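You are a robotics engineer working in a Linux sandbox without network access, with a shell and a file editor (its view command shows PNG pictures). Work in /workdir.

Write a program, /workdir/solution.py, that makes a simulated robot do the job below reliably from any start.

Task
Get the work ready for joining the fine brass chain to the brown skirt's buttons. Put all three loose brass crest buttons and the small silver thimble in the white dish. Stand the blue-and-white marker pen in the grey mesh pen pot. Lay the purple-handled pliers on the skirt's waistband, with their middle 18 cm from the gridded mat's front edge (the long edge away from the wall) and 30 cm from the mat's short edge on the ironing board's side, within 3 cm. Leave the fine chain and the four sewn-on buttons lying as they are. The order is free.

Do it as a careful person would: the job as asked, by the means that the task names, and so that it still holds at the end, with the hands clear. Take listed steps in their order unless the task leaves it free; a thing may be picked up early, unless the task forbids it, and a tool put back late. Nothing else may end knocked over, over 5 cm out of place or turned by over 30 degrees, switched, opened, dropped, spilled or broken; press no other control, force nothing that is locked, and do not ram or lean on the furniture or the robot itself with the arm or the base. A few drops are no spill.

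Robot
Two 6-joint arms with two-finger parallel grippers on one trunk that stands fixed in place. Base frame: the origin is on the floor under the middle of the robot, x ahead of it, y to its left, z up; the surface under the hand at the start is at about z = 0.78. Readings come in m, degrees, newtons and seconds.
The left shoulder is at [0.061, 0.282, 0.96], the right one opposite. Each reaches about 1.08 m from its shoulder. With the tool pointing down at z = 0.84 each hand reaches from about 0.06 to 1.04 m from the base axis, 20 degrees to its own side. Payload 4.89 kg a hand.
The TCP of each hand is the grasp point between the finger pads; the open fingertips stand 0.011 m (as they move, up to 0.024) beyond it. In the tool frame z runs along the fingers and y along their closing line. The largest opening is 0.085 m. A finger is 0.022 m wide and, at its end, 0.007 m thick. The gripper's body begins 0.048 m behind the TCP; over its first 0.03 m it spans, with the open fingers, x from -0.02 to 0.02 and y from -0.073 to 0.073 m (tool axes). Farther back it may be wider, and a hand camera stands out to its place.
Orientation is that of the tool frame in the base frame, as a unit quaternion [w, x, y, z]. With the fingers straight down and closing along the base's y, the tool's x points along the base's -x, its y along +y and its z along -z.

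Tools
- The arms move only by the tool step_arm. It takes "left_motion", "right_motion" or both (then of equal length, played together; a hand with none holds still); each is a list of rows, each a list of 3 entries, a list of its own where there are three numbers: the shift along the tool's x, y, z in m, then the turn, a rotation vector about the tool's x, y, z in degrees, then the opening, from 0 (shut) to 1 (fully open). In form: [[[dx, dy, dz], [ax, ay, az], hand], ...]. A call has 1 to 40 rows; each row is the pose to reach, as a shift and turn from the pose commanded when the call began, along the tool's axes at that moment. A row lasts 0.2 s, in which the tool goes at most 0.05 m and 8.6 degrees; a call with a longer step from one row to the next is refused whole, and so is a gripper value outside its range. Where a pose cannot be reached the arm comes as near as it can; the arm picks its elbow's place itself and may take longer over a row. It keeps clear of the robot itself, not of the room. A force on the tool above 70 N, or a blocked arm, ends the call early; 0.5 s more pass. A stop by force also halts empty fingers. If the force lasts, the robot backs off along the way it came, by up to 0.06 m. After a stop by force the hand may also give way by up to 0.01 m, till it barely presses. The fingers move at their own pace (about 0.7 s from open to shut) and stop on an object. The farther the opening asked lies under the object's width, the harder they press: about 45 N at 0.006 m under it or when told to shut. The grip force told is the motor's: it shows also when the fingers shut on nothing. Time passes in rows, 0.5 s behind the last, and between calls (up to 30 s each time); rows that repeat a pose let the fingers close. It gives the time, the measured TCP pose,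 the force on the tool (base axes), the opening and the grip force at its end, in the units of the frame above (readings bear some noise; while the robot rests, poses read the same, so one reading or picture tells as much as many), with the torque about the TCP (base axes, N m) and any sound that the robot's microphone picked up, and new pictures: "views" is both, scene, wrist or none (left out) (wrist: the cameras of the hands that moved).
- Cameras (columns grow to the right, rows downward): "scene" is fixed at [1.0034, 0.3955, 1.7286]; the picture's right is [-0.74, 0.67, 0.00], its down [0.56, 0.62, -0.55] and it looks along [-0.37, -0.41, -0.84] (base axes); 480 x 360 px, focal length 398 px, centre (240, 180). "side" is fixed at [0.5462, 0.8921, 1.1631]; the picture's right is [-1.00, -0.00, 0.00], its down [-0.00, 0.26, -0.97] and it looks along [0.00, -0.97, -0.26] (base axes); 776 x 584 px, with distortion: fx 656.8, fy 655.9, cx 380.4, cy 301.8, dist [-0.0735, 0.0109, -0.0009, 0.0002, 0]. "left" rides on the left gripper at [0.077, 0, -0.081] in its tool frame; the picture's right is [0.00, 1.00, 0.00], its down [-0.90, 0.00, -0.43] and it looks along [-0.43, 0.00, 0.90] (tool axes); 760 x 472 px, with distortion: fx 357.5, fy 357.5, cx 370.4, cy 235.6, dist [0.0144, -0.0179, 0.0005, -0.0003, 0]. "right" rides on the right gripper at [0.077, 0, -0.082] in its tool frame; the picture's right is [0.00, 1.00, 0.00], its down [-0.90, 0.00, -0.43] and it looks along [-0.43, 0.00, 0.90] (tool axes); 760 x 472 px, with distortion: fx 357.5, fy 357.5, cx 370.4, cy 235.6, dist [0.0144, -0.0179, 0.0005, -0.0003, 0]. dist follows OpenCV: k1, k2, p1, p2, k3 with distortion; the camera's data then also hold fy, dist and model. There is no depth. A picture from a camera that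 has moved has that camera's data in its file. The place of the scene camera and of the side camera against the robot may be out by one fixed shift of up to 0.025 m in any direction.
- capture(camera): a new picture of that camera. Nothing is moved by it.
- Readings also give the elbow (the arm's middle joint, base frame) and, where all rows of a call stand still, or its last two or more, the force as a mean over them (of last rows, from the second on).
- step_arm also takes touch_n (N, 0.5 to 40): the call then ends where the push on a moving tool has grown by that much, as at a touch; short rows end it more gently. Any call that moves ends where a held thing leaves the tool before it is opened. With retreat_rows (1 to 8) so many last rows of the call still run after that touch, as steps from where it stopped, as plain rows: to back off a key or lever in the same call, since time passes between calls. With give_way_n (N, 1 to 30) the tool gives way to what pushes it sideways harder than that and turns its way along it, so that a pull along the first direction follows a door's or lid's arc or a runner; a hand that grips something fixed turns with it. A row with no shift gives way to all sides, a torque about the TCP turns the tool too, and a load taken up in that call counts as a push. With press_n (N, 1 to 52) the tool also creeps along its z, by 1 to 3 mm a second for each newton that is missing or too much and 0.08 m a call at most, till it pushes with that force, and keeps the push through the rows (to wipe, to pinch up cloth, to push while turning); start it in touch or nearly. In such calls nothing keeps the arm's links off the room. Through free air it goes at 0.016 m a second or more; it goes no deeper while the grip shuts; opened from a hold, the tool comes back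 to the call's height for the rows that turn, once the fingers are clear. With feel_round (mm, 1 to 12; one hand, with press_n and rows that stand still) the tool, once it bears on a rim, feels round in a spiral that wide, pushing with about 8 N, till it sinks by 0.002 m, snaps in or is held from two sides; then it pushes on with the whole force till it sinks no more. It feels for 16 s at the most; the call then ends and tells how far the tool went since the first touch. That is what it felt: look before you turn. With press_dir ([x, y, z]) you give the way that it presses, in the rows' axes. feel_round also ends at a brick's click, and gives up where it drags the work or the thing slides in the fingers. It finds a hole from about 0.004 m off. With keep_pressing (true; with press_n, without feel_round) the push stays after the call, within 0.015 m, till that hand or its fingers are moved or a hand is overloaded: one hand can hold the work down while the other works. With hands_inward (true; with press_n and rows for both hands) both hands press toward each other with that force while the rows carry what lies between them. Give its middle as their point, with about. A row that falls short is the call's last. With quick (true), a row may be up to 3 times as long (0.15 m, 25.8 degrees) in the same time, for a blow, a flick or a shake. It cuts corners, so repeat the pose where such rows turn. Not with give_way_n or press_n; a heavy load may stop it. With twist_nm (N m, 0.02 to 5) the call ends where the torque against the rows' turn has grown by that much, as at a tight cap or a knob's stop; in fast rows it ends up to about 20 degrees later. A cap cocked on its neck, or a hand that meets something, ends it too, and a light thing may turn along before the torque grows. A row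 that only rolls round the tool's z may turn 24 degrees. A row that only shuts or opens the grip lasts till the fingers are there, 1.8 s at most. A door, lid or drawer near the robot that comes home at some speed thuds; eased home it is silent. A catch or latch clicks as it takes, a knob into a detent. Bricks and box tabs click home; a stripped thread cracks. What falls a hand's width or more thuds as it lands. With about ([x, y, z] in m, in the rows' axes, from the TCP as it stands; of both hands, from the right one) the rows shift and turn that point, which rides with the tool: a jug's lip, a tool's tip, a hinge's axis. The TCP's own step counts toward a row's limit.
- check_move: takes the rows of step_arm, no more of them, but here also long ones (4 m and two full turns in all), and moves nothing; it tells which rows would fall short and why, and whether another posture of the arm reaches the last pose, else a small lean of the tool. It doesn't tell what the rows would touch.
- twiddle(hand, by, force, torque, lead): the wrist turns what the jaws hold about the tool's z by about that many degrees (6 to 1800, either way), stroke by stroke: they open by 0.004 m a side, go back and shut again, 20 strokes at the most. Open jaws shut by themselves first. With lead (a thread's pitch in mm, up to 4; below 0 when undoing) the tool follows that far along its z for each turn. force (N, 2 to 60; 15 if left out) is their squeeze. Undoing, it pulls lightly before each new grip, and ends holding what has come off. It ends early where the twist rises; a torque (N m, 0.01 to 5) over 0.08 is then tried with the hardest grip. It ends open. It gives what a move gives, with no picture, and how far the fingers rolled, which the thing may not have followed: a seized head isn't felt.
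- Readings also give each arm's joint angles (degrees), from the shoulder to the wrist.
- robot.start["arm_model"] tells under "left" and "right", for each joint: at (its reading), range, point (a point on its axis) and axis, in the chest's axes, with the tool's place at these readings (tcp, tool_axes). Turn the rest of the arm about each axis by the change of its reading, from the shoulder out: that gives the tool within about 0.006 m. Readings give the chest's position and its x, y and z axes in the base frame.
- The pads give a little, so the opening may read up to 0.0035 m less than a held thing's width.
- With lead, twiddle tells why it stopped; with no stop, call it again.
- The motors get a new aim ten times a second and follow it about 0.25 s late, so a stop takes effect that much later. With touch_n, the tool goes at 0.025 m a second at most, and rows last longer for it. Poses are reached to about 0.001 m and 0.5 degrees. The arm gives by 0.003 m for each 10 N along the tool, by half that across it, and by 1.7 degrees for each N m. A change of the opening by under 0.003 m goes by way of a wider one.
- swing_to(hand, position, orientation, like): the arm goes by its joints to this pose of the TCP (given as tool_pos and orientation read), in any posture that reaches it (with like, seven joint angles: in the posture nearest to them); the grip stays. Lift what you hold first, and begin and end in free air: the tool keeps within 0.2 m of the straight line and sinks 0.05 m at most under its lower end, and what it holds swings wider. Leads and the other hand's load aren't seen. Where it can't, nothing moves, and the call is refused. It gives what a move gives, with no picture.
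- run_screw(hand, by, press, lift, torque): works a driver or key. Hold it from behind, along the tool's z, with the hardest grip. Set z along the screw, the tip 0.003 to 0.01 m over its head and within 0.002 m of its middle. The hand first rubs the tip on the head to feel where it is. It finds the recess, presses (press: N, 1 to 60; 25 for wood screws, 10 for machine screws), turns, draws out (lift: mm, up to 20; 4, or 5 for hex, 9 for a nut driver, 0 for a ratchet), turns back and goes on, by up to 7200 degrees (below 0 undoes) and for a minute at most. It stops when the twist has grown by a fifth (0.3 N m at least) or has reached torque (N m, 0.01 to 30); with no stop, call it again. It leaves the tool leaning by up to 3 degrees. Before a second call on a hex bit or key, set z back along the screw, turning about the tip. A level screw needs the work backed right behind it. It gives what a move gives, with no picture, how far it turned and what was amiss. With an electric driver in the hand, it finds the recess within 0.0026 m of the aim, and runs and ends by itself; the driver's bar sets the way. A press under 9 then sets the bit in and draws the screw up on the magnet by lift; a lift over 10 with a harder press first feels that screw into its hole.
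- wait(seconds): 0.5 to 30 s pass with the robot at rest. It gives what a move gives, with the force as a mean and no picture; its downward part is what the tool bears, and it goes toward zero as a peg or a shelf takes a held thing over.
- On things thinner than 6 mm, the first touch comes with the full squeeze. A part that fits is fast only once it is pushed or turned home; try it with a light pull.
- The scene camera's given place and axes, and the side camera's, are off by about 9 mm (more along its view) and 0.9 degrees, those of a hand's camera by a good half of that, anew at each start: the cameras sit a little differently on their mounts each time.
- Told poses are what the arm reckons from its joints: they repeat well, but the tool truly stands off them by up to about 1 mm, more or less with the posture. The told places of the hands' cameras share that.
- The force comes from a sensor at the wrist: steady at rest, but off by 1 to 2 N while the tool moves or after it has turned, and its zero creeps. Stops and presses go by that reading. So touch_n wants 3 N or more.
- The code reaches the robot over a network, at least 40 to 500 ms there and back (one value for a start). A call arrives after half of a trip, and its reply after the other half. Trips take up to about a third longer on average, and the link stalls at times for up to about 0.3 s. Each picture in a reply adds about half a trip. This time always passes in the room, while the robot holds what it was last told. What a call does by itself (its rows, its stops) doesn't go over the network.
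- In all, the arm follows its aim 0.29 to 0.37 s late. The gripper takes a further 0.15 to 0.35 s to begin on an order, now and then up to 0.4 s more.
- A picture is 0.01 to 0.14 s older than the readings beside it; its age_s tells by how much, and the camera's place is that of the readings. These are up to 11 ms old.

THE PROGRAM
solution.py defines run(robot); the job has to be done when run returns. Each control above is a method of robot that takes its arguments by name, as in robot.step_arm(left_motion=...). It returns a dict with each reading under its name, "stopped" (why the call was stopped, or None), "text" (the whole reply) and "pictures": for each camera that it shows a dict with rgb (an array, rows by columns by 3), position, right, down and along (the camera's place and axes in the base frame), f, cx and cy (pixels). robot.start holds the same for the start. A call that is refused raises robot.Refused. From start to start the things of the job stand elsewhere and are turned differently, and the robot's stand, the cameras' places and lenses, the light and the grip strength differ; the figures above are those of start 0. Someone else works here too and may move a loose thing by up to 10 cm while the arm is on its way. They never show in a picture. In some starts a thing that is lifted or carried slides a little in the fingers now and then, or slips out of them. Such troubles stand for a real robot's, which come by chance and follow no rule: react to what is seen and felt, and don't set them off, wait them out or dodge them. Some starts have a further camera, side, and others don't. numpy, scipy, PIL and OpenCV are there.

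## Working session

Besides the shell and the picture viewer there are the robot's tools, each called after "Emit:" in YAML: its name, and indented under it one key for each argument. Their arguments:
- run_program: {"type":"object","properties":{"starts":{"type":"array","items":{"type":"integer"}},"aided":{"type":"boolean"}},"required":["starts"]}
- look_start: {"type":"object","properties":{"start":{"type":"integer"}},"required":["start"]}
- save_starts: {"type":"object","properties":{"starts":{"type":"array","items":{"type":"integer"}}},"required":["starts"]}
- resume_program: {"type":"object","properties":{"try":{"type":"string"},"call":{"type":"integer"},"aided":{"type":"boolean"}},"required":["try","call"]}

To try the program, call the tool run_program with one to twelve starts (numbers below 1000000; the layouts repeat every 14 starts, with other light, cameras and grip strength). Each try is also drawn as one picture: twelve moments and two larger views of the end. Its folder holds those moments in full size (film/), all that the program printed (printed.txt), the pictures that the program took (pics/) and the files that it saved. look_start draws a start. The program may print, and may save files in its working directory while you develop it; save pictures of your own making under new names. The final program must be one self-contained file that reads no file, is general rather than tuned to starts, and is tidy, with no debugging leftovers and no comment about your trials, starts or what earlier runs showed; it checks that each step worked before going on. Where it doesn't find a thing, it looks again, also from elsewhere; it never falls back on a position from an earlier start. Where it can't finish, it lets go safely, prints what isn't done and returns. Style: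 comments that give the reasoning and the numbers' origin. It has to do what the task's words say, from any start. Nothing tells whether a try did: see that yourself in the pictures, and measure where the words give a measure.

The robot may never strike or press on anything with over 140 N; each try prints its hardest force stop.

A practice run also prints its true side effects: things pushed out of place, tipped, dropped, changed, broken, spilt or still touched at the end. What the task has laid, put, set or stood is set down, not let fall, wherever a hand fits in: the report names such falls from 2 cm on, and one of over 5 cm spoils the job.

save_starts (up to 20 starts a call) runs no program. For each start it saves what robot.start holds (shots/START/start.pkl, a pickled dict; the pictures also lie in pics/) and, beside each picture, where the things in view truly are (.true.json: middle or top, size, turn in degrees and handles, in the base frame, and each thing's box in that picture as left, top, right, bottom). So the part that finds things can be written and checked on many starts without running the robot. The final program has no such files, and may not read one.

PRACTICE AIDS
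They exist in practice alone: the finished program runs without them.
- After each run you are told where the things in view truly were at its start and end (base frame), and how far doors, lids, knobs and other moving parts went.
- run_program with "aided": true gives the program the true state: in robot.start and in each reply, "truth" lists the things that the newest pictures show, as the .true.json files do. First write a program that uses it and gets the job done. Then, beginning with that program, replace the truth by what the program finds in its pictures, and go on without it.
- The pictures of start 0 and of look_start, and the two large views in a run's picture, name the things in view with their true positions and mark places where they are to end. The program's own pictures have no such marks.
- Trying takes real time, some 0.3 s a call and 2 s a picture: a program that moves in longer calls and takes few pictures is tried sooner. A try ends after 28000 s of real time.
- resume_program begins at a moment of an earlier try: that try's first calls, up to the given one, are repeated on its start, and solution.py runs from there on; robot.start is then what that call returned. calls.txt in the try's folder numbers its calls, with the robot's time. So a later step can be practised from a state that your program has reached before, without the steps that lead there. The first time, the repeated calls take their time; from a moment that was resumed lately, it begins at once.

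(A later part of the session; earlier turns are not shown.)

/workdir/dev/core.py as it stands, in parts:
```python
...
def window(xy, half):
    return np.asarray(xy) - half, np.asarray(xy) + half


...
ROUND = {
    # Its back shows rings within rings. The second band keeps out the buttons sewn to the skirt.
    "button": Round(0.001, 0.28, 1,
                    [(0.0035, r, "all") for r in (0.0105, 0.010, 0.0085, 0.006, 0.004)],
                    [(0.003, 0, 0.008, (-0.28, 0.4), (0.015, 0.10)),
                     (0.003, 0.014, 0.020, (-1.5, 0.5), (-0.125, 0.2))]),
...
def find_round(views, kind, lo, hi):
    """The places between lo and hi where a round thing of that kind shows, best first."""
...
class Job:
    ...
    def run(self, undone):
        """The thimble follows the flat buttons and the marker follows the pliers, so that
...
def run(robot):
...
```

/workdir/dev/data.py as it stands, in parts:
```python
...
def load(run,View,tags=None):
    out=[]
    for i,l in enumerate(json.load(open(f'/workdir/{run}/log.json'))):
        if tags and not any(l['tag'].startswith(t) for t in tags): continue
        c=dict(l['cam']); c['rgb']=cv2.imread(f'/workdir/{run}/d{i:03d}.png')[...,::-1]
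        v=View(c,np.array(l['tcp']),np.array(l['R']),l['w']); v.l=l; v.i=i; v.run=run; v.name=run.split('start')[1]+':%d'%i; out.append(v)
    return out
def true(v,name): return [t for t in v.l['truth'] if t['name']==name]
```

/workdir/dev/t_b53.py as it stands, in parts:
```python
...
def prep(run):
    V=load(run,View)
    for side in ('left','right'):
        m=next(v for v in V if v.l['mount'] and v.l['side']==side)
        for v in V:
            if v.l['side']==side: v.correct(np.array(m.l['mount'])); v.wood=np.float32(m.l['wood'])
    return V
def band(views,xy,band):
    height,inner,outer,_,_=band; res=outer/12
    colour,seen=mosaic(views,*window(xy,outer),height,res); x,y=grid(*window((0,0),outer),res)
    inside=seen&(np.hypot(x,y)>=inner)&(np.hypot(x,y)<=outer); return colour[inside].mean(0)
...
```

Emit:
run_program:
  starts: [882351,70001]
  aided: true

```text
start 882351: the program ran to its end; ended at 917 s after 707 calls; force stops 0; side effects: none; picture: runs/034_start882351/film.png
truly, at the start (base frame, m): spare crest button middle [0.78, 0.3, 0.785], turned -70.0 degrees; white dish middle [0.503, 0.199, 0.79], turned -10.0 degrees; spare crest button middle [0.765, 0.26, 0.785], turned 40.0 degrees; spare crest button middle [0.835, 0.31, 0.785], turned -150.0 degrees; thimble middle [0.652, 0.219, 0.791], turned -45.0 degrees; fabric marker middle [0.52, -0.059, 0.789], turned 54.0 degrees; pen pot middle [0.62, -0.459, 0.829], turned -53.0 degrees; chain-nose pliers middle [0.662, 0.099, 0.784], turned 0.0 degrees; gathered skirt middle [0.992, -0.105, 0.786], its own corners [[0.848, 0.048, 0.789], [0.864, -0.262, 0.788], [1.247, -0.377, 0.783], [1.24, 0.155, 0.783]], 100% lying open; fine brass chain middle [0.918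, -0.038, 0.788]; chain-nose pliers grip middle [0.66, 0.12, 0.783], turned to 17.0 degrees (shut 17.0, open 0.0)
truly, at the end (base frame, m): spare crest button middle [0.503, 0.183, 0.787], turned -65.0 degrees; white dish middle [0.503, 0.199, 0.79], turned -10.0 degrees; spare crest button middle [0.502, 0.216, 0.787], turned 40.0 degrees; spare crest button middle [0.518, 0.198, 0.787], turned -150.0 degrees; thimble middle [0.486, 0.2, 0.795], turned -46.0 degrees; fabric marker middle [0.64, -0.46, 0.851], turned 5.0 degrees; pen pot middle [0.62, -0.459, 0.829], turned -53.0 degrees; chain-nose pliers middle [0.768, 0.335, 0.786], turned 8.0 degrees; gathered skirt middle [0.992, -0.105, 0.786], its own corners [[0.848, 0.048, 0.789], [0.864, -0.262, 0.788], [1.247, -0.377, 0.783], [1.24, 0.155, 0.783]], 100% lying open; fine brass chain middle [0.918, -0.038, 0.788]
truly, parts that move: chain-nose pliers grip turns from 17 (shut) to 0 (open) degrees: 17 at the start, -0 to 17.6 on the way, 17.2 at the end; ring side turns from 0 (shut) to -30 (open) degrees: -0 at the start, -0 to -0 on the way, -0 at the end; ring side turns from 0 (shut) to -30 (open) degrees: 0 at the start, 0 to 0 on the way, 0 at the end; ring side turns from 0 (shut) to -30 (open) degrees: 0 at the start, 0 to 0 on the way, 0 at the end; ring side turns from 0 (shut) to -30 (open) degrees: 0 at the start, 0 to 0 on the way, 0 at the end; ring side turns from 0 (shut) to -30 (open) degrees: 0 at the start, 0 to 0 on the way, 0 at the end; ring side turns from 0 (shut) to -30 (open) degrees: 0 at the start, 0 to 0 on the way, 0 at the end
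Not done, or not seen to be done: the pliers on the waistband
ALL ALL g+ dis+ g+ dis+ g+ dis+ BUT?+ g+ dis+ THI?+ g+ PULL near g+ SHORT pli- back near g+ STOP(stopped in row 8 (righ) drop pli- back SHORT near g+ SHORT pli- back near g+ SHORT pli- back near g+ SHORT pli- back near g+ SHORT pli- back near g+ SHORT pli- back near g+ SHORT pli- back near STOP(stopped in row 4 (righ) g- g+ STOP(stopped in row 5 (righ) drop pli- back SHORT near g+ PULL SHORT near g+ PULL SHORT SHORT near g+ PULL SHORT SHORT SHORT near g+ PULL SHORT SHORT SHORT near g+ PULL SHORT SHORT SHORT near g+ mar+ MAR?+ MAR?+ PULL SHORT SHORT SHORT near SHORT PLI?- ALL PLI?- ALL PLI?- THI?+ BUT?+ t=917

start 70001: the program ran to its end; ended at 602 s after 342 calls; force stops 0; side effects: none; picture: runs/034_start70001/film.png
truly, at the start (base frame, m): spare crest button middle [0.78, 0.3, 0.785], turned -70.0 degrees; white dish middle [0.503, 0.199, 0.79], turned -10.0 degrees; spare crest button middle [0.765, 0.26, 0.785], turned 40.0 degrees; spare crest button middle [0.835, 0.31, 0.785], turned -150.0 degrees; thimble middle [0.652, 0.219, 0.791], turned -45.0 degrees; fabric marker middle [0.52, -0.059, 0.789], turned 54.0 degrees; pen pot middle [0.62, -0.459, 0.829], turned -53.0 degrees; chain-nose pliers middle [0.662, 0.099, 0.784], turned 0.0 degrees; gathered skirt middle [0.992, -0.105, 0.786], its own corners [[0.848, 0.048, 0.789], [0.864, -0.261, 0.788], [1.247, -0.377, 0.783], [1.24, 0.156, 0.783]], 100% lying open; fine brass chain middle [0.918, -0.038, 0.788]
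truly, at the end (base frame, m): spare crest button middle [0.502, 0.216, 0.787], turned -68.0 degrees; white dish middle [0.503, 0.199, 0.79], turned -10.0 degrees; spare crest button middle [0.494, 0.192, 0.788], turned 44.0 degrees; spare crest button middle [0.503, 0.181, 0.787], turned -150.0 degrees; thimble middle [0.52, 0.199, 0.795], turned -110.0 degrees; fabric marker middle [0.639, -0.459, 0.851], turned 1.0 degrees; pen pot middle [0.62, -0.459, 0.829], turned -53.0 degrees; chain-nose pliers middle [0.901, -0.25, 0.788], turned -80.0 degrees; gathered skirt middle [0.992, -0.105, 0.786], its own corners [[0.848, 0.048, 0.789], [0.864, -0.262, 0.786], [1.247, -0.377, 0.783], [1.24, 0.156, 0.783]], 100% lying open; fine brass chain middle [0.918, -0.038, 0.788]
truly, parts that move: chain-nose pliers grip turns from 17 (shut) to 0 (open) degrees: 17 at the start, -0 to 17.1 on the way, 17.1 at the end; ring side turns from 0 (shut) to -30 (open) degrees: -0 at the start, -0 to -0 on the way, -0 at the end; ring side turns from 0 (shut) to -30 (open) degrees: 0 at the start, 0 to 0 on the way, 0 at the end; ring side turns from 0 (shut) to -30 (open) degrees: -0 at the start, -0 to -0 on the way, -0 at the end; ring side turns from 0 (shut) to -30 (open) degrees: 0 at the start, 0 to 0 on the way, 0 at the end
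Not done, or not seen to be done: all three loose buttons in the dish
ALL ALL g+ dis+ g+ dis+ g+ dis+ BUT?- ALL BUT?- ALL BUT?- near g+ dis+ THI?+ g+ pli+ PLI?+ g+ mar+ MAR?+ MAR?+ SHORT PLI?+ THI?+ BUT?- ALL BUT?- ALL BUT?- t=602
```

```bash
cd /workdir && awk '/take_pliers/{p=1} p' runs/034_start882351/events.txt | sed 's/the commanded pose[^P]*//' | cut -c1-170 | head -48; echo ...; awk '/take_pliers/{p=1} p' runs/034_start882351/events.txt | grep -E "travel failed|pull_clear r|TRUE" | cut -c1-150 | sed -n '3,40p'
```

```text
 247.7  take_pliers r S(0.6850,0.1030,-10|0.95) 0
 247.7    approach r pliers S(0.6850,0.1030,-10|0.95) [P(0.6761,0.1046,0.8015,-10,0) P(0.6761,0.1046,0.8015,-190,0) P(0.6761,0.1046,0.8015,170,0)] 0.045 0.045
 247.7      pull_clear r pliers S(0.6850,0.1030,-10|0.95)
 256.7        TRUE chain-nose pliers [0.662, 0.099, 0.784] 0.0 0 rel=-10
 256.7        take P(0.6175,0.1377,0.8047,-10,-30) 0.002 [0] [0.002 0.026] arr
 260.0          touch P(0.6178,0.1378,0.8053,-10,-30)
 264.3         -> take True w=0.0061
 266.1        set_down P(0.6173,0.1777,0.8076,-10,-30)
 269.1          release 0.05
 272.2           -> release None w=0.0127
 272.2         -> set_down True w=0.0127
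 272.2       -> pull_clear None 
 272.2      search_near r pliers [0.685 0.103]
 285.3        note pliers [v30 v31 v32] [ 0.535 -0.047] [0.835 0.253]
 285.3          find pliers v32 3 S(0.6850,0.1440,-10|0.98)[24.0, 5.0]
 285.3         -> note None [S(0.6850,0.1440,-10|0.98)]
 285.3       -> search_near None 
 285.3     -> approach None 
 285.3   -> take_pliers False 
 285.3  take_pliers r S(0.6850,0.1440,-10|0.98) 1
 285.3    approach r pliers S(0.6850,0.1440,-10|0.98) [P(0.6761,0.1456,0.8026,-10,0) P(0.6761,0.1456,0.8026,-190,0) P(0.6761,0.1456,0.8026,170,0)] 0.038 0.045
 291.2      find pliers v33 1 S(0.6850,0.1440,-10|0.99)[24.0, 5.0]
 291.2     -> approach [P(0.6761,0.1456,0.8026,-10,0) S(0.6850,0.1440,-10|0.99)] 
 291.2    TRUE chain-nose pliers [0.661, 0.139, 0.784] -1.0 0 rel=-9
 291.2    take P(0.6761,0.1456,0.8026,-10,0) 0.0025 [0.018] [0.0205 0.032] arr
 295.1      touch P(0.6758,0.1456,0.8025,-10,0)
 299.4     -> take True w=0.0253
 299.4   -> take_pliers True 
 299.4  put_pliers r pliers
 301.7    travel failed P(0.8000,0.1455,0.8208,-10,0) P(0.7876,0.1442,0.8198,-10,0) w=0.0253
 301.7   -> put_pliers False 
 301.7  put_back r
 304.9    set_down P(0.6761,0.1454,0.8048,-10,-0)
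 307.9      release 0.05
 311.4       -> release None w=0.0329
 311.4     -> set_down True w=0.0329
 311.4   -> put_back None 
 311.4  search_near r pliers [0.6752 0.1453]
 323.8    note pliers [v34 v35 v36] [ 0.5252 -0.0047] [0.8252 0.2953]
 323.8      find pliers v36 3 S(0.6852,0.1443,-7|0.99)[24.2, 6.3]
 323.8     -> note None [S(0.6852,0.1443,-7|0.99)]
 323.8   -> search_near None 
 323.8  take_pliers r S(0.6852,0.1443,-7|0.99) 0
 323.8    approach r pliers S(0.6852,0.1443,-7|0.99) [P(0.6763,0.1454,0.8015,-7,0) P(0.6763,0.1454,0.8015,-187,0) P(0.6763,0.1454,0.8015,173,0)] 0.045 0.045
 329.5      find pliers v37 1 S(0.6862,0.1443,-8|0.99)[25.2, 6.3]
 329.5     -> approach [P(0.6763,0.1454,0.8015,-7,0) S(0.6862,0.1443,-8|0.99)] 
 329.5    TRUE chain-nose pliers [0.661, 0.138, 0.784] 2.0 0 rel=-10
 329.5    take P(0.6773,0.1456,0.8015,-8,0) 0.0025 [0.018] [0.0205 0.032] arr
...
 291.2    TRUE chain-nose pliers [0.661, 0.139, 0.784] -1.0 0 rel=-9
 301.7    travel failed P(0.8000,0.1455,0.8208,-10,0) P(0.7876,0.1442,0.8198,-10,0) w=0.0253
 329.5    TRUE chain-nose pliers [0.661, 0.138, 0.784] 2.0 0 rel=-10
 340.1    travel failed P(0.8000,0.1461,0.8200,-8,0) P(0.7890,0.1443,0.8198,-8,-0) w=0.0181
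 346.7    travel failed P(0.7805,0.1617,0.9900,-70,-12) P(0.7844,0.1468,0.8791,-24,-3) w=0.0851
 359.3    TRUE chain-nose pliers [0.704, 0.139, 0.785] 3.0 1 rel=-10
 368.9    travel failed P(0.8000,0.1463,0.8221,-7,0) P(0.7855,0.1456,0.8211,-7,-0) w=0.0253
 395.8    TRUE chain-nose pliers [0.703, 0.139, 0.785] 4.0 1 rel=-10
 405.4    travel failed P(0.8000,0.1466,0.8224,-6,0) P(0.7855,0.1461,0.8225,-6,-0) w=0.0253
 432.2    TRUE chain-nose pliers [0.703, 0.139, 0.785] 6.0 1 rel=-10
 441.9    travel failed P(0.8000,0.1461,0.8226,-4,0) P(0.7874,0.1457,0.8229,-4,-0) w=0.0253
 469.2    TRUE chain-nose pliers [0.704, 0.138, 0.785] 9.0 1 rel=-10
 478.5    travel failed P(0.8000,0.1468,0.8225,-1,0) P(0.7855,0.1459,0.8218,-1,0) w=0.0253
 505.6    TRUE chain-nose pliers [0.704, 0.139, 0.785] 9.0 1 rel=-10
 515.1    travel failed P(0.8000,0.1466,0.8199,-1,0) P(0.7869,0.1464,0.8191,-1,0) w=0.0253
 542.0    TRUE chain-nose pliers [0.703, 0.137, 0.785] 10.0 1 rel=-10
 551.8    travel failed P(0.8000,0.1451,0.8200,-0,0) P(0.7901,0.1445,0.8206,-0,-0) w=0.0253
 579.0    TRUE chain-nose pliers [0.702, 0.136, 0.785] 12.0 1 rel=-10
 591.6    TRUE chain-nose pliers [0.703, 0.135, 0.785] 14.0 1 rel=-10
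 602.1    travel failed P(0.8000,0.1447,0.8235,4,0) P(0.7892,0.1438,0.8228,4,-0) w=0.0177
 609.1    travel failed P(0.7812,0.1614,0.9900,-70,-12) P(0.7838,0.1477,0.8945,-22,-5) w=0.0851
 616.2      pull_clear r pliers S(0.7960,0.1456,4|0.98)
 621.8        TRUE chain-nose pliers [0.772, 0.135, 0.786] 12.0 0 rel=-8
 641.3        travel failed P(0.7892,0.1644,0.9900,-70,-12) P(0.7425,0.1810,0.9889,-33,-21) w=0.0847
 647.6      pull_clear r pliers S(0.7960,0.1866,4|0.99)
 653.2        TRUE chain-nose pliers [0.772, 0.175, 0.786] 12.0 0 rel=-8
 672.6        travel failed P(0.7892,0.2054,0.9900,-70,-12) P(0.7275,0.2282,0.9888,-21,-24) w=0.0851
 674.5        travel failed P(0.7760,0.1866,0.9900,0,-12) P(0.7571,0.1997,0.9883,-7,-16) w=0.0851
 678.4      pull_clear r pliers S(0.7950,0.2266,3|0.97)
 684.1        TRUE chain-nose pliers [0.771, 0.216, 0.786] 12.0 0 rel=-9
 703.2        travel failed P(0.7882,0.2454,0.9900,-70,-12) P(0.7098,0.2759,0.9888,-8,-27) w=0.0847
 704.7        travel failed P(0.7750,0.2266,0.9900,0,-12) P(0.7143,0.2704,0.9889,-8,-26) w=0.0847
 707.8        travel failed P(0.7882,0.2078,0.9900,70,-12) P(0.7654,0.2258,0.9888,46,-16) w=0.0847
 707.8      pull_clear r pliers S(0.7950,0.2666,1|0.95)
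 712.5        TRUE chain-nose pliers [0.771, 0.257, 0.786] 11.0 0 rel=-10
 731.9        travel failed P(0.7882,0.2854,0.9900,-70,-12) P(0.6953,0.3233,0.9521,-0,-30) w=0.0847
 734.1        travel failed P(0.7750,0.2666,0.9900,0,-12) P(0.6975,0.3186,0.9628,0,-30) w=0.0847
 737.7        travel failed P(0.7882,0.2478,0.9900,70,-12) P(0.7420,0.2815,0.9800,36,-21) w=0.0847
```

```bash
cd /workdir && grep -E "find button v[0-9]+ 1|put_in_dish|set_down|travel failed|buttons_done" runs/034_start70001/events.txt | cut -c1-210 | head -40; grep -E "travel failed" runs/034_start70001/events.txt
```

```text
 114.3      find button v14 1 S(0.7793,0.2990,0|0.53)[-0.7, -1.0]
 118.5      find button v15 1 S(0.7794,0.2991,0|0.66)[-0.6, -0.9]
 129.2  put_in_dish l button
 135.8    set_down P(0.5015,0.2152,0.8132,-59,0) 0.012
 142.8     -> set_down True w=0.0080
 147.8      find button v17 1 S(0.5015,0.2152,0|0.52)[-0.5, -0.8]
 147.8   -> put_in_dish True 
 154.8      find button v18 1 S(0.8340,0.3094,0|0.42)[-1.0, -0.6]
 157.6      find button v19 1 S(0.8346,0.3091,0|0.49)[-0.4, -0.9]
 168.0  put_in_dish l button
 176.6    set_down P(0.5013,0.1817,0.8130,31,0) 0.012
 183.4     -> set_down True w=0.0080
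 188.2      find button v21 1 S(0.5028,0.2150,0|0.41)[0.8, -1.0]
 188.2   -> put_in_dish True 
 194.6      find button v22 1 S(0.7643,0.2595,0|0.50)[-0.7, -0.5]
 196.8      find button v23 1 S(0.7651,0.2592,0|0.45)[0.1, -0.8]
 207.2  put_in_dish l button
 214.7    set_down P(0.5019,0.1822,0.8133,30,0) 0.012
 221.5     -> set_down True w=0.0080
 226.6      find button v25 1 S(0.5027,0.2150,0|0.47)[0.7, -1.0]
 226.6   -> put_in_dish True 
 226.6  buttons_done l
 228.1      find button v26 1 S(0.5027,0.2148,0|0.46)[0.7, -1.2]
 228.1   -> buttons_done False 
 261.5  buttons_done l
 273.7      find button v34 1 S(0.5030,0.1791,0|0.50)[0.0, -1.9] S(0.5036,0.2144,0|0.43)[1.6, -1.6]
 273.7   -> buttons_done False 
 318.9      find button v42 1
 318.9  buttons_done l
 325.4      find button v43 1 S(0.5027,0.1792,0|0.53)[-0.3, -1.8] S(0.5033,0.2146,0|0.42)[1.3, -1.4]
 325.4   -> buttons_done False 
 359.2  put_in_dish l thimble
 364.4    set_down P(0.5183,0.1987,0.8176,0,0) 0.05
 371.6     -> set_down True w=0.0227
 371.6   -> put_in_dish True 
 374.4      find button v50 1 S(0.5034,0.1798,0|0.51)[0.4, -1.2] S(0.5006,0.2153,0|0.41)[-1.4, -0.7]
 410.6    set_down P(0.9100,-0.2640,0.8120,-90,0)
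 417.0     -> set_down True w=0.0328
 475.4    travel failed P(0.9400,-0.2560,0.9600,0,0) P(0.9350,-0.2582,0.9667,-0,-0) w=0.0848
 489.1      find button v58 1 S(0.5029,0.1791,0|0.54)[-0.1, -1.9] S(0.5006,0.2152,0|0.43)[-1.4, -0.8]
 475.4    travel failed P(0.9400,-0.2560,0.9600,0,0) P(0.9350,-0.2582,0.9667,-0,-0) w=0.0848
```

```bash
cd /workdir && awk '$2>=240 && $2<=258' runs/034_start882351/calls.txt | awk '{printf "%s:%s:%s ", $1,$2,substr($4,1,4)}'; echo; grep -E " park " runs/034_start882351/events.txt | head -8 | cut -c1-250; cat dev/t_b53.py | head -30; cat dev/data.py | head -40
```

```text
150:240.5:step 151:241.6:step 152:241.6:capt 153:244.2:step 154:247.7:step 155:247.8:chec 156:247.9:chec 157:248.0:chec 158:248.1:chec 159:253.8:step 160:256.7:step 161:257.6:step 
   0.0  park []
   4.6   -> park None w=0.0851
  33.6  park []
  51.1   -> park None w=0.0851
 241.6  park [[0.5021 0.2 0.051 0.021] [0.5021 0.2 0.03 0.027] [0.6211 -0.458 0.042 0.098] [0.7067 0.09918 0.011 0.01]..]
 247.7   -> park None w=0.0847
 895.9  park [[0.5021 0.2 0.051 0.021] [0.5021 0.2 0.03 0.027] [0.6224 -0.4598 0.055 0.142]]
 903.3   -> park None w=0.0851
import sys; sys.path[:0]=['dev','.']
import core; from core import *; from data import *
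def prep(run):
    V=load(run,View)
    for side in ('left','right'):
        m=next(v for v in V if v.l['mount'] and v.l['side']==side)
        for v in V:
            if v.l['side']==side: v.correct(np.array(m.l['mount'])); v.wood=np.float32(m.l['wood'])
    return V
def band(views,xy,band):
    height,inner,outer,_,_=band; res=outer/12
    colour,seen=mosaic(views,*window(xy,outer),height,res); x,y=grid(*window((0,0),outer),res)
    inside=seen&(np.hypot(x,y)>=inner)&(np.hypot(x,y)<=outer); return colour[inside].mean(0)
if __name__=='__main__':
    V=prep('runs/028_start53'); g=V[7:14]; K=ROUND['button']; print(g[0].wood)
    rows=[]
    for c in ((.715,.16),(.73,.2),(.785,.21)):
        S=find_round(g,K._replace(bands=[],least=.1),*window(c,.012)); xy=S[0].xy
        print(c,S[0].score,xy,*[band(g,xy,b).round(3) for b in K.bands])
        rows.append(np.hstack([v.plan(*window(c,.03),.003,.0003)[0][::-1,::-1] for v in g]))
    cv2.imwrite('v/a.png',np.vstack(rows)[...,::-1])
import json,cv2,numpy as np,glob,pickle,os
RUNS=['runs/009_start1','runs/009_start6']+[f'runs/013_start{s}' for s in (2,3,4,5,7,8,9,10,11,12,13,14)]
def load(run,View,tags=None):
    out=[]
    for i,l in enumerate(json.load(open(f'/workdir/{run}/log.json'))):
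        if tags and not any(l['tag'].startswith(t) for t in tags): continue
        c=dict(l['cam']); c['rgb']=cv2.imread(f'/workdir/{run}/d{i:03d}.png')[...,::-1]
        v=View(c,np.array(l['tcp']),np.array(l['R']),l['w']); v.l=l; v.i=i; v.run=run; v.name=run.split('start')[1]+':%d'%i; out.append(v)
    return out
def true(v,name): return [t for t in v.l['truth'] if t['name']==name]
```

```bash
cd /workdir && python - <<'E'
import cv2, numpy as np
ims=[cv2.imread('runs/034_start70001/d%03d.png'%k)[40:400,190:570] for k in (17,21,25,34,43,58)]
cv2.imwrite('v/a.png',np.vstack([np.hstack(ims[:3]),np.hstack(ims[3:])]))
E
```

```text
(no output)
```

View /workdir/v/a.png

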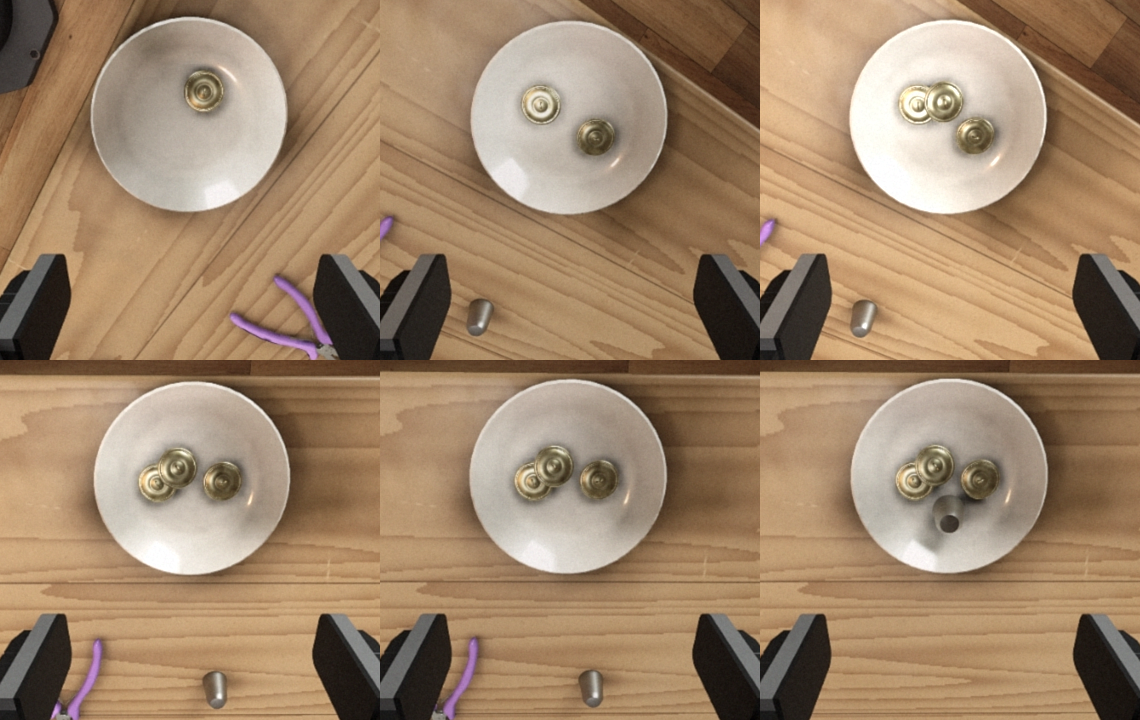

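```bash
cd /workdir && cat > dev/t_dishb.py <<'E'
import sys,glob,os; sys.path[:0]=['dev','.']
from t_b53 import *
import multiprocessing as mp
K=ROUND['button']
def one(run):
    out=[]
    try: V=prep(run)
    except Exception as e: return out
    for v in V:
        if not v.l['tag'].startswith('look_in_dish'): continue
        D=true(v,'white dish')
        if not D: continue
        d=np.array(D[0]['centre'][:2]); B=[t for t in true(v,'spare crest button') if np.linalg.norm(t['centre'][:2]-d)<.045]
        S=find_round([v],K._replace(bands=[],least=.12),*window(d,.045))
        S=[s for s in S if np.linalg.norm(s.xy-d)<.045]
        for s in S:
            e=min([np.linalg.norm(s.xy-t['centre'][:2]) for t in B]+[1])
            try: out.append((v.name,run[5:8],e<.004,e,float(s.score),*band([v],s.xy,K.bands[0])[:2],*band([v],s.xy,K.bands[1])[:2]))
            except Exception: pass
        for t in B:
            if not any(np.linalg.norm(s.xy-t['centre'][:2])<.004 for s in S): out.append((v.name,run[5:8],True,9,0,0,0,0,0))
    return out
if __name__=='__main__':
    runs=[r for r in sorted(glob.glob('runs/02[38]_*')+glob.glob('runs/03[04]_*')) if os.path.exists(r+'/log.json')]
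    R=sum(mp.Pool(8).map(one,runs),[]); pickle.dump(R,open('dev/dishb.pkl','wb'))
    T=[r for r in R if r[2]]; F=[r for r in R if not r[2]]
    print(len(T),len(F))
    A=np.array([r[4:] for r in T if r[3]<9],float)
    print('true pct (score w g w2 g2)\n',np.percentile(A,[0,1,5,50,95,99,100],axis=0).round(3))
    ok=lambda r,s=0,sc=.196: r[4]>sc and -.28<r[5]<.4 and .015-s<r[6]<.10+s and -1.5<r[7]<.5 and -.125-s<r[8]<.2+s
    print('missed',[(r[0],r[1],*np.round(r[3:],3).tolist()) for r in T if not ok(r)])
    for s in (0,.01,.02): print('slack',s,'missed',sum(not ok(r,s) for r in T),'false',[(r[0],r[1],*np.round(r[3:],3).tolist()) for r in F if ok(r,s)][:12])
E
python dev/t_dishb.py
```

```text
632 880
true pct (score w g w2 g2)
 [[ 0.338 -0.319 -0.001 -0.459 -0.049]
 [ 0.366 -0.274  0.009 -0.441 -0.046]
 [ 0.397 -0.193  0.028 -0.409 -0.039]
 [ 0.495 -0.069  0.054 -0.34  -0.02 ]
 [ 0.612  0.034  0.071 -0.272 -0.005]
 [ 0.66   0.065  0.077 -0.237  0.003]
 [ 0.682  0.092  0.08  -0.224  0.01 ]]
missed [('37:17', '023', 9, 0, 0, 0, 0, 0), ('37:21', '023', 9, 0, 0, 0, 0, 0), ('37:26', '023', 9, 0, 0, 0, 0, 0), ('37:33', '023', 9, 0, 0, 0, 0, 0), ('37:33', '023', 9, 0, 0, 0, 0, 0), ('37:41', '023', 9, 0, 0, 0, 0, 0), ('37:41', '023', 9, 0, 0, 0, 0, 0), ('37:41', '023', 9, 0, 0, 0, 0, 0), ('37:42', '023', 9, 0, 0, 0, 0, 0), ('37:42', '023', 9, 0, 0, 0, 0, 0), ('42:21', '023', 9, 0, 0, 0, 0, 0), ('42:37', '023', 9, 0, 0, 0, 0, 0), ('42:38', '023', 9, 0, 0, 0, 0, 0), ('45:42', '023', 9, 0, 0, 0, 0, 0), ('46:21', '023', 9, 0, 0, 0, 0, 0), ('46:25', '023', 9, 0, 0, 0, 0, 0), ('46:26', '023', 9, 0, 0, 0, 0, 0), ('46:29', '023', 9, 0, 0, 0, 0, 0), ('46:37', '023', 9, 0, 0, 0, 0, 0), ('46:38', '023', 9, 0, 0, 0, 0, 0), ('47:39', '023', 9, 0, 0, 0, 0, 0), ('49:46', '023', 9, 0, 0,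 0, 0, 0), ('50:22', '028', 9, 0, 0, 0, 0, 0), ('50:26', '028', 9, 0, 0, 0, 0, 0), ('50:27', '028', 9, 0, 0, 0, 0, 0), ('50:30', '028', 9, 0, 0, 0, 0, 0), ('52:29', '028', 9, 0, 0, 0, 0, 0), ('52:37', '028', 9, 0, 0, 0, 0, 0), ('53:21', '028', 0.002, 0.596, -0.269, 0.007, -0.435, -0.049), ('53:22', '028', 0.002, 0.603, -0.273, 0.003, -0.437, -0.049), ('54:101', '028', 9, 0, 0, 0, 0, 0), ('54:102', '028', 9, 0, 0, 0, 0, 0), ('55:21', '028', 9, 0, 0, 0, 0, 0), ('55:25', '028', 9, 0, 0, 0, 0, 0), ('55:26', '028', 9, 0, 0, 0, 0, 0), ('55:29', '028', 9, 0, 0, 0, 0, 0), ('55:38', '028', 9, 0, 0, 0, 0, 0), ('56:29', '028', 9, 0, 0, 0, 0, 0), ('57:25', '028', 9, 0, 0, 0, 0, 0), ('57:26', '028', 9, 0, 0, 0, 0, 0), ('57:33', '028', 9, 0, 0, 0, 0, 0), ('57:33', '028', 9, 0, 0, 0, 0, 0), ('57:41', '028', 9, 0, 0, 0, 0, 0), ('57:42', '028', 9, 0, 0, 0, 0, 0), ('58:17', '028', 9, 0, 0, 0, 0, 0), ('58:29', '028', 9, 0, 0, 0, 0, 0), ('58:42', '028', 9, 0, 0, 0, 0, 0), ('53:21', '030', 0.003, 0.6, -0.272, 0.007, -0.437, -0.049), ('53:22', '030', 0.003, 0.583, -0.275, 0.003, -0.435, -0.049), ('53:33', '030', 0.002, 0.522, -0.295, 0.001, -0.384, -0.032), ('53:34', '030', 0.003, 0.517, -0.288, -0.001, -0.387, -0.033), ('64:29', '030', 9, 0, 0, 0, 0, 0), ('64:37', '030', 9, 0, 0, 0, 0, 0), ('64:38', '030', 9, 0, 0, 0, 0, 0), ('65:31', '030', 9, 0, 0, 0, 0, 0), ('67:22', '030', 9, 0, 0, 0, 0, 0), ('70001:21', '034', 0.0, 0.653, -0.285, 0.013, -0.404, -0.03), ('70001:25', '034', 0.002, 0.544, -0.319, 0.014, -0.358, -0.008), ('70001:25', '034', 9, 0, 0, 0, 0, 0), ('70001:26', '034', 0.002, 0.555, -0.28, 0.01, -0.35, -0.011), ('70001:26', '034', 9, 0, 0, 0, 0, 0), ('70001:34', '034', 9, 0, 0, 0, 0, 0), ('70001:43', '034', 9, 0, 0, 0, 0, 0), ('70001:50', '034', 9, 0, 0, 0, 0, 0), ('70001:58', '034',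 9, 0, 0, 0, 0, 0), ('70001:59', '034', 9, 0, 0, 0, 0, 0), ('70001:69', '034', 9, 0, 0, 0, 0, 0), ('70001:77', '034', 9, 0, 0, 0, 0, 0), ('882351:21', '034', 9, 0, 0, 0, 0, 0), ('882351:25', '034', 9, 0, 0, 0, 0, 0), ('882351:29', '034', 9, 0, 0, 0, 0, 0), ('882351:29', '034', 9, 0, 0, 0, 0, 0), ('882351:109', '034', 9, 0, 0, 0, 0, 0), ('882351:109', '034', 9, 0, 0, 0, 0, 0), ('882351:110', '034', 9, 0, 0, 0, 0, 0), ('882351:110', '034', 9, 0, 0, 0, 0, 0)]
slack 0 missed 76 false [('37:17', '023', 0.005, 0.45, -0.042, 0.051, -0.408, -0.043), ('37:21', '023', 0.005, 0.531, -0.097, 0.045, -0.43, -0.041), ('37:26', '023', 0.005, 0.478, -0.101, 0.045, -0.375, -0.03), ('37:33', '023', 0.005, 0.484, -0.045, 0.054, -0.352, -0.026), ('37:33', '023', 0.004, 0.425, -0.073, 0.053, -0.372, -0.029), ('37:41', '023', 0.004, 0.49, -0.041, 0.055, -0.352, -0.026), ('37:41', '023', 0.004, 0.408, -0.071, 0.055, -0.385, -0.03), ('37:41', '023', 0.006, 0.346, -0.116, 0.037, -0.343, -0.022), ('37:42', '023', 0.004, 0.431, -0.079, 0.054, -0.371, -0.029), ('37:42', '023', 0.006, 0.351, -0.096, 0.043, -0.344, -0.022), ('42:21', '023', 0.004, 0.44, -0.059, 0.055, -0.401, -0.032), ('42:37', '023', 0.004, 0.415, -0.073, 0.054, -0.347, -0.017)]
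slack 0.01 missed 73 false [('37:17', '023', 0.005, 0.45, -0.042, 0.051, -0.408, -0.043), ('37:21', '023', 0.005, 0.531, -0.097, 0.045, -0.43, -0.041), ('37:26', '023', 0.005, 0.478, -0.101, 0.045, -0.375, -0.03), ('37:33', '023', 0.005, 0.484, -0.045, 0.054, -0.352, -0.026), ('37:33', '023', 0.004, 0.425, -0.073, 0.053, -0.372, -0.029), ('37:41', '023', 0.004, 0.49, -0.041, 0.055, -0.352, -0.026), ('37:41', '023', 0.004, 0.408, -0.071, 0.055, -0.385, -0.03), ('37:41', '023', 0.006, 0.346, -0.116, 0.037, -0.343, -0.022), ('37:42', '023', 0.004, 0.431, -0.079, 0.054, -0.371, -0.029), ('37:42', '023', 0.006, 0.351, -0.096, 0.043, -0.344, -0.022), ('42:21', '023', 0.004, 0.44, -0.059, 0.055, -0.401, -0.032), ('42:37', '023', 0.004, 0.415, -0.073, 0.054, -0.347, -0.017)]
slack 0.02 missed 71 false [('37:17', '023', 0.005, 0.45, -0.042, 0.051, -0.408, -0.043), ('37:21', '023', 0.005, 0.531, -0.097, 0.045, -0.43, -0.041), ('37:26', '023', 0.005, 0.478, -0.101, 0.045, -0.375, -0.03), ('37:33', '023', 0.005, 0.484, -0.045, 0.054, -0.352, -0.026), ('37:33', '023', 0.004, 0.425, -0.073, 0.053, -0.372, -0.029), ('37:41', '023', 0.004, 0.49, -0.041, 0.055, -0.352, -0.026), ('37:41', '023', 0.004, 0.408, -0.071, 0.055, -0.385, -0.03), ('37:41', '023', 0.006, 0.346, -0.116, 0.037, -0.343, -0.022), ('37:42', '023', 0.004, 0.431, -0.079, 0.054, -0.371, -0.029), ('37:42', '023', 0.006, 0.351, -0.096, 0.043, -0.344, -0.022), ('42:21', '023', 0.004, 0.44, -0.059, 0.055, -0.401, -0.032), ('42:37', '023', 0.004, 0.415, -0.073, 0.054, -0.347, -0.017)]
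```

```bash
cd /workdir && sed -i 's/e<.004/e<.008/; s/<.004 for s in S/<.008 for s in S/' dev/t_dishb.py && sed -i '/print(.missed/,$d' dev/t_dishb.py && sed -i "s/glob.glob('runs\/02\[38\]_\*')/glob.glob('runs\/02[3678]_*')/" dev/t_dishb.py && python dev/t_dishb.py && python - <<'E'
import pickle,numpy as np
R=pickle.load(open('/workdir/dev/dishb.pkl','rb'))
T=[r for r in R if r[2]]; F=[r for r in R if not r[2]]
print('unseen',[(r[0],r[1]) for r in T if r[3]==9])
print('low true',[(r[0],r[1],*np.round(r[3:7],3).tolist()) for r in sorted([r for r in T if r[3]<9],key=lambda r:r[4])[:8]])
print('high false',*[(r[0],r[1],*np.round(r[3:7],3).tolist()) for r in sorted(F,key=lambda r:-r[4])[:10]],sep='\n')
for s in (0,.01,.02,.03):
  for sc in (.196,.25,.28):
    ok=lambda r: r[4]>sc and -.28-3*s<r[5]<.4 and .015-s<r[6]<.10+s
    print(s,sc,'missed',sum(not ok(r) for r in T if r[3]<9),'false',sum(ok(r) for r in F))
E
```

```text
632 822
true pct (score w g w2 g2)
 [[ 0.338 -0.319 -0.001 -0.459 -0.049]
 [ 0.357 -0.273  0.011 -0.444 -0.045]
 [ 0.388 -0.191  0.029 -0.409 -0.039]
 [ 0.487 -0.072  0.054 -0.341 -0.02 ]
 [ 0.611  0.031  0.071 -0.272 -0.005]
 [ 0.657  0.063  0.077 -0.238  0.003]
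 [ 0.682  0.092  0.08  -0.224  0.01 ]]
unseen [('70001:25', '034'), ('70001:26', '034'), ('70001:34', '034'), ('70001:43', '034'), ('70001:50', '034'), ('70001:58', '034'), ('70001:59', '034'), ('70001:69', '034'), ('70001:77', '034')]
low true [('49:47', '023', 0.001, 0.338, -0.08, 0.057), ('52:29', '028', 0.004, 0.34, 0.006, 0.047), ('54:31', '028', 0.004, 0.341, -0.028, 0.06), ('58:29', '028', 0.004, 0.342, -0.099, 0.036), ('37:41', '023', 0.006, 0.346, -0.116, 0.037), ('37:42', '023', 0.006, 0.351, -0.096, 0.043), ('57:33', '028', 0.005, 0.355, -0.034, 0.058), ('52:37', '028', 0.005, 0.36, -0.005, 0.045)]
high false
('38:37', '023', 0.022, 0.49, -0.26, -0.016)
('38:38', '023', 0.021, 0.487, -0.259, -0.014)
('44:29', '023', 0.021, 0.485, -0.352, -0.026)
('40:38', '023', 0.021, 0.474, -0.253, -0.022)
('40:37', '023', 0.022, 0.471, -0.251, -0.022)
('38:29', '023', 0.022, 0.466, -0.261, -0.015)
('44:37', '023', 0.021, 0.463, -0.354, -0.026)
('44:38', '023', 0.021, 0.457, -0.35, -0.026)
('40:29', '023', 0.022, 0.455, -0.251, -0.022)
('56:29', '028', 0.021, 0.414, -0.336, -0.026)
0 0.196 missed 9 false 0
0 0.25 missed 9 false 0
0 0.28 missed 9 false 0
0.01 0.196 missed 5 false 0
0.01 0.25 missed 5 false 0
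0.01 0.28 missed 5 false 0
0.02 0.196 missed 0 false 0
0.02 0.25 missed 0 false 0
0.02 0.28 missed 0 false 0
0.03 0.196 missed 0 false 1
0.03 0.25 missed 0 false 1
0.03 0.28 missed 0 false 1
```

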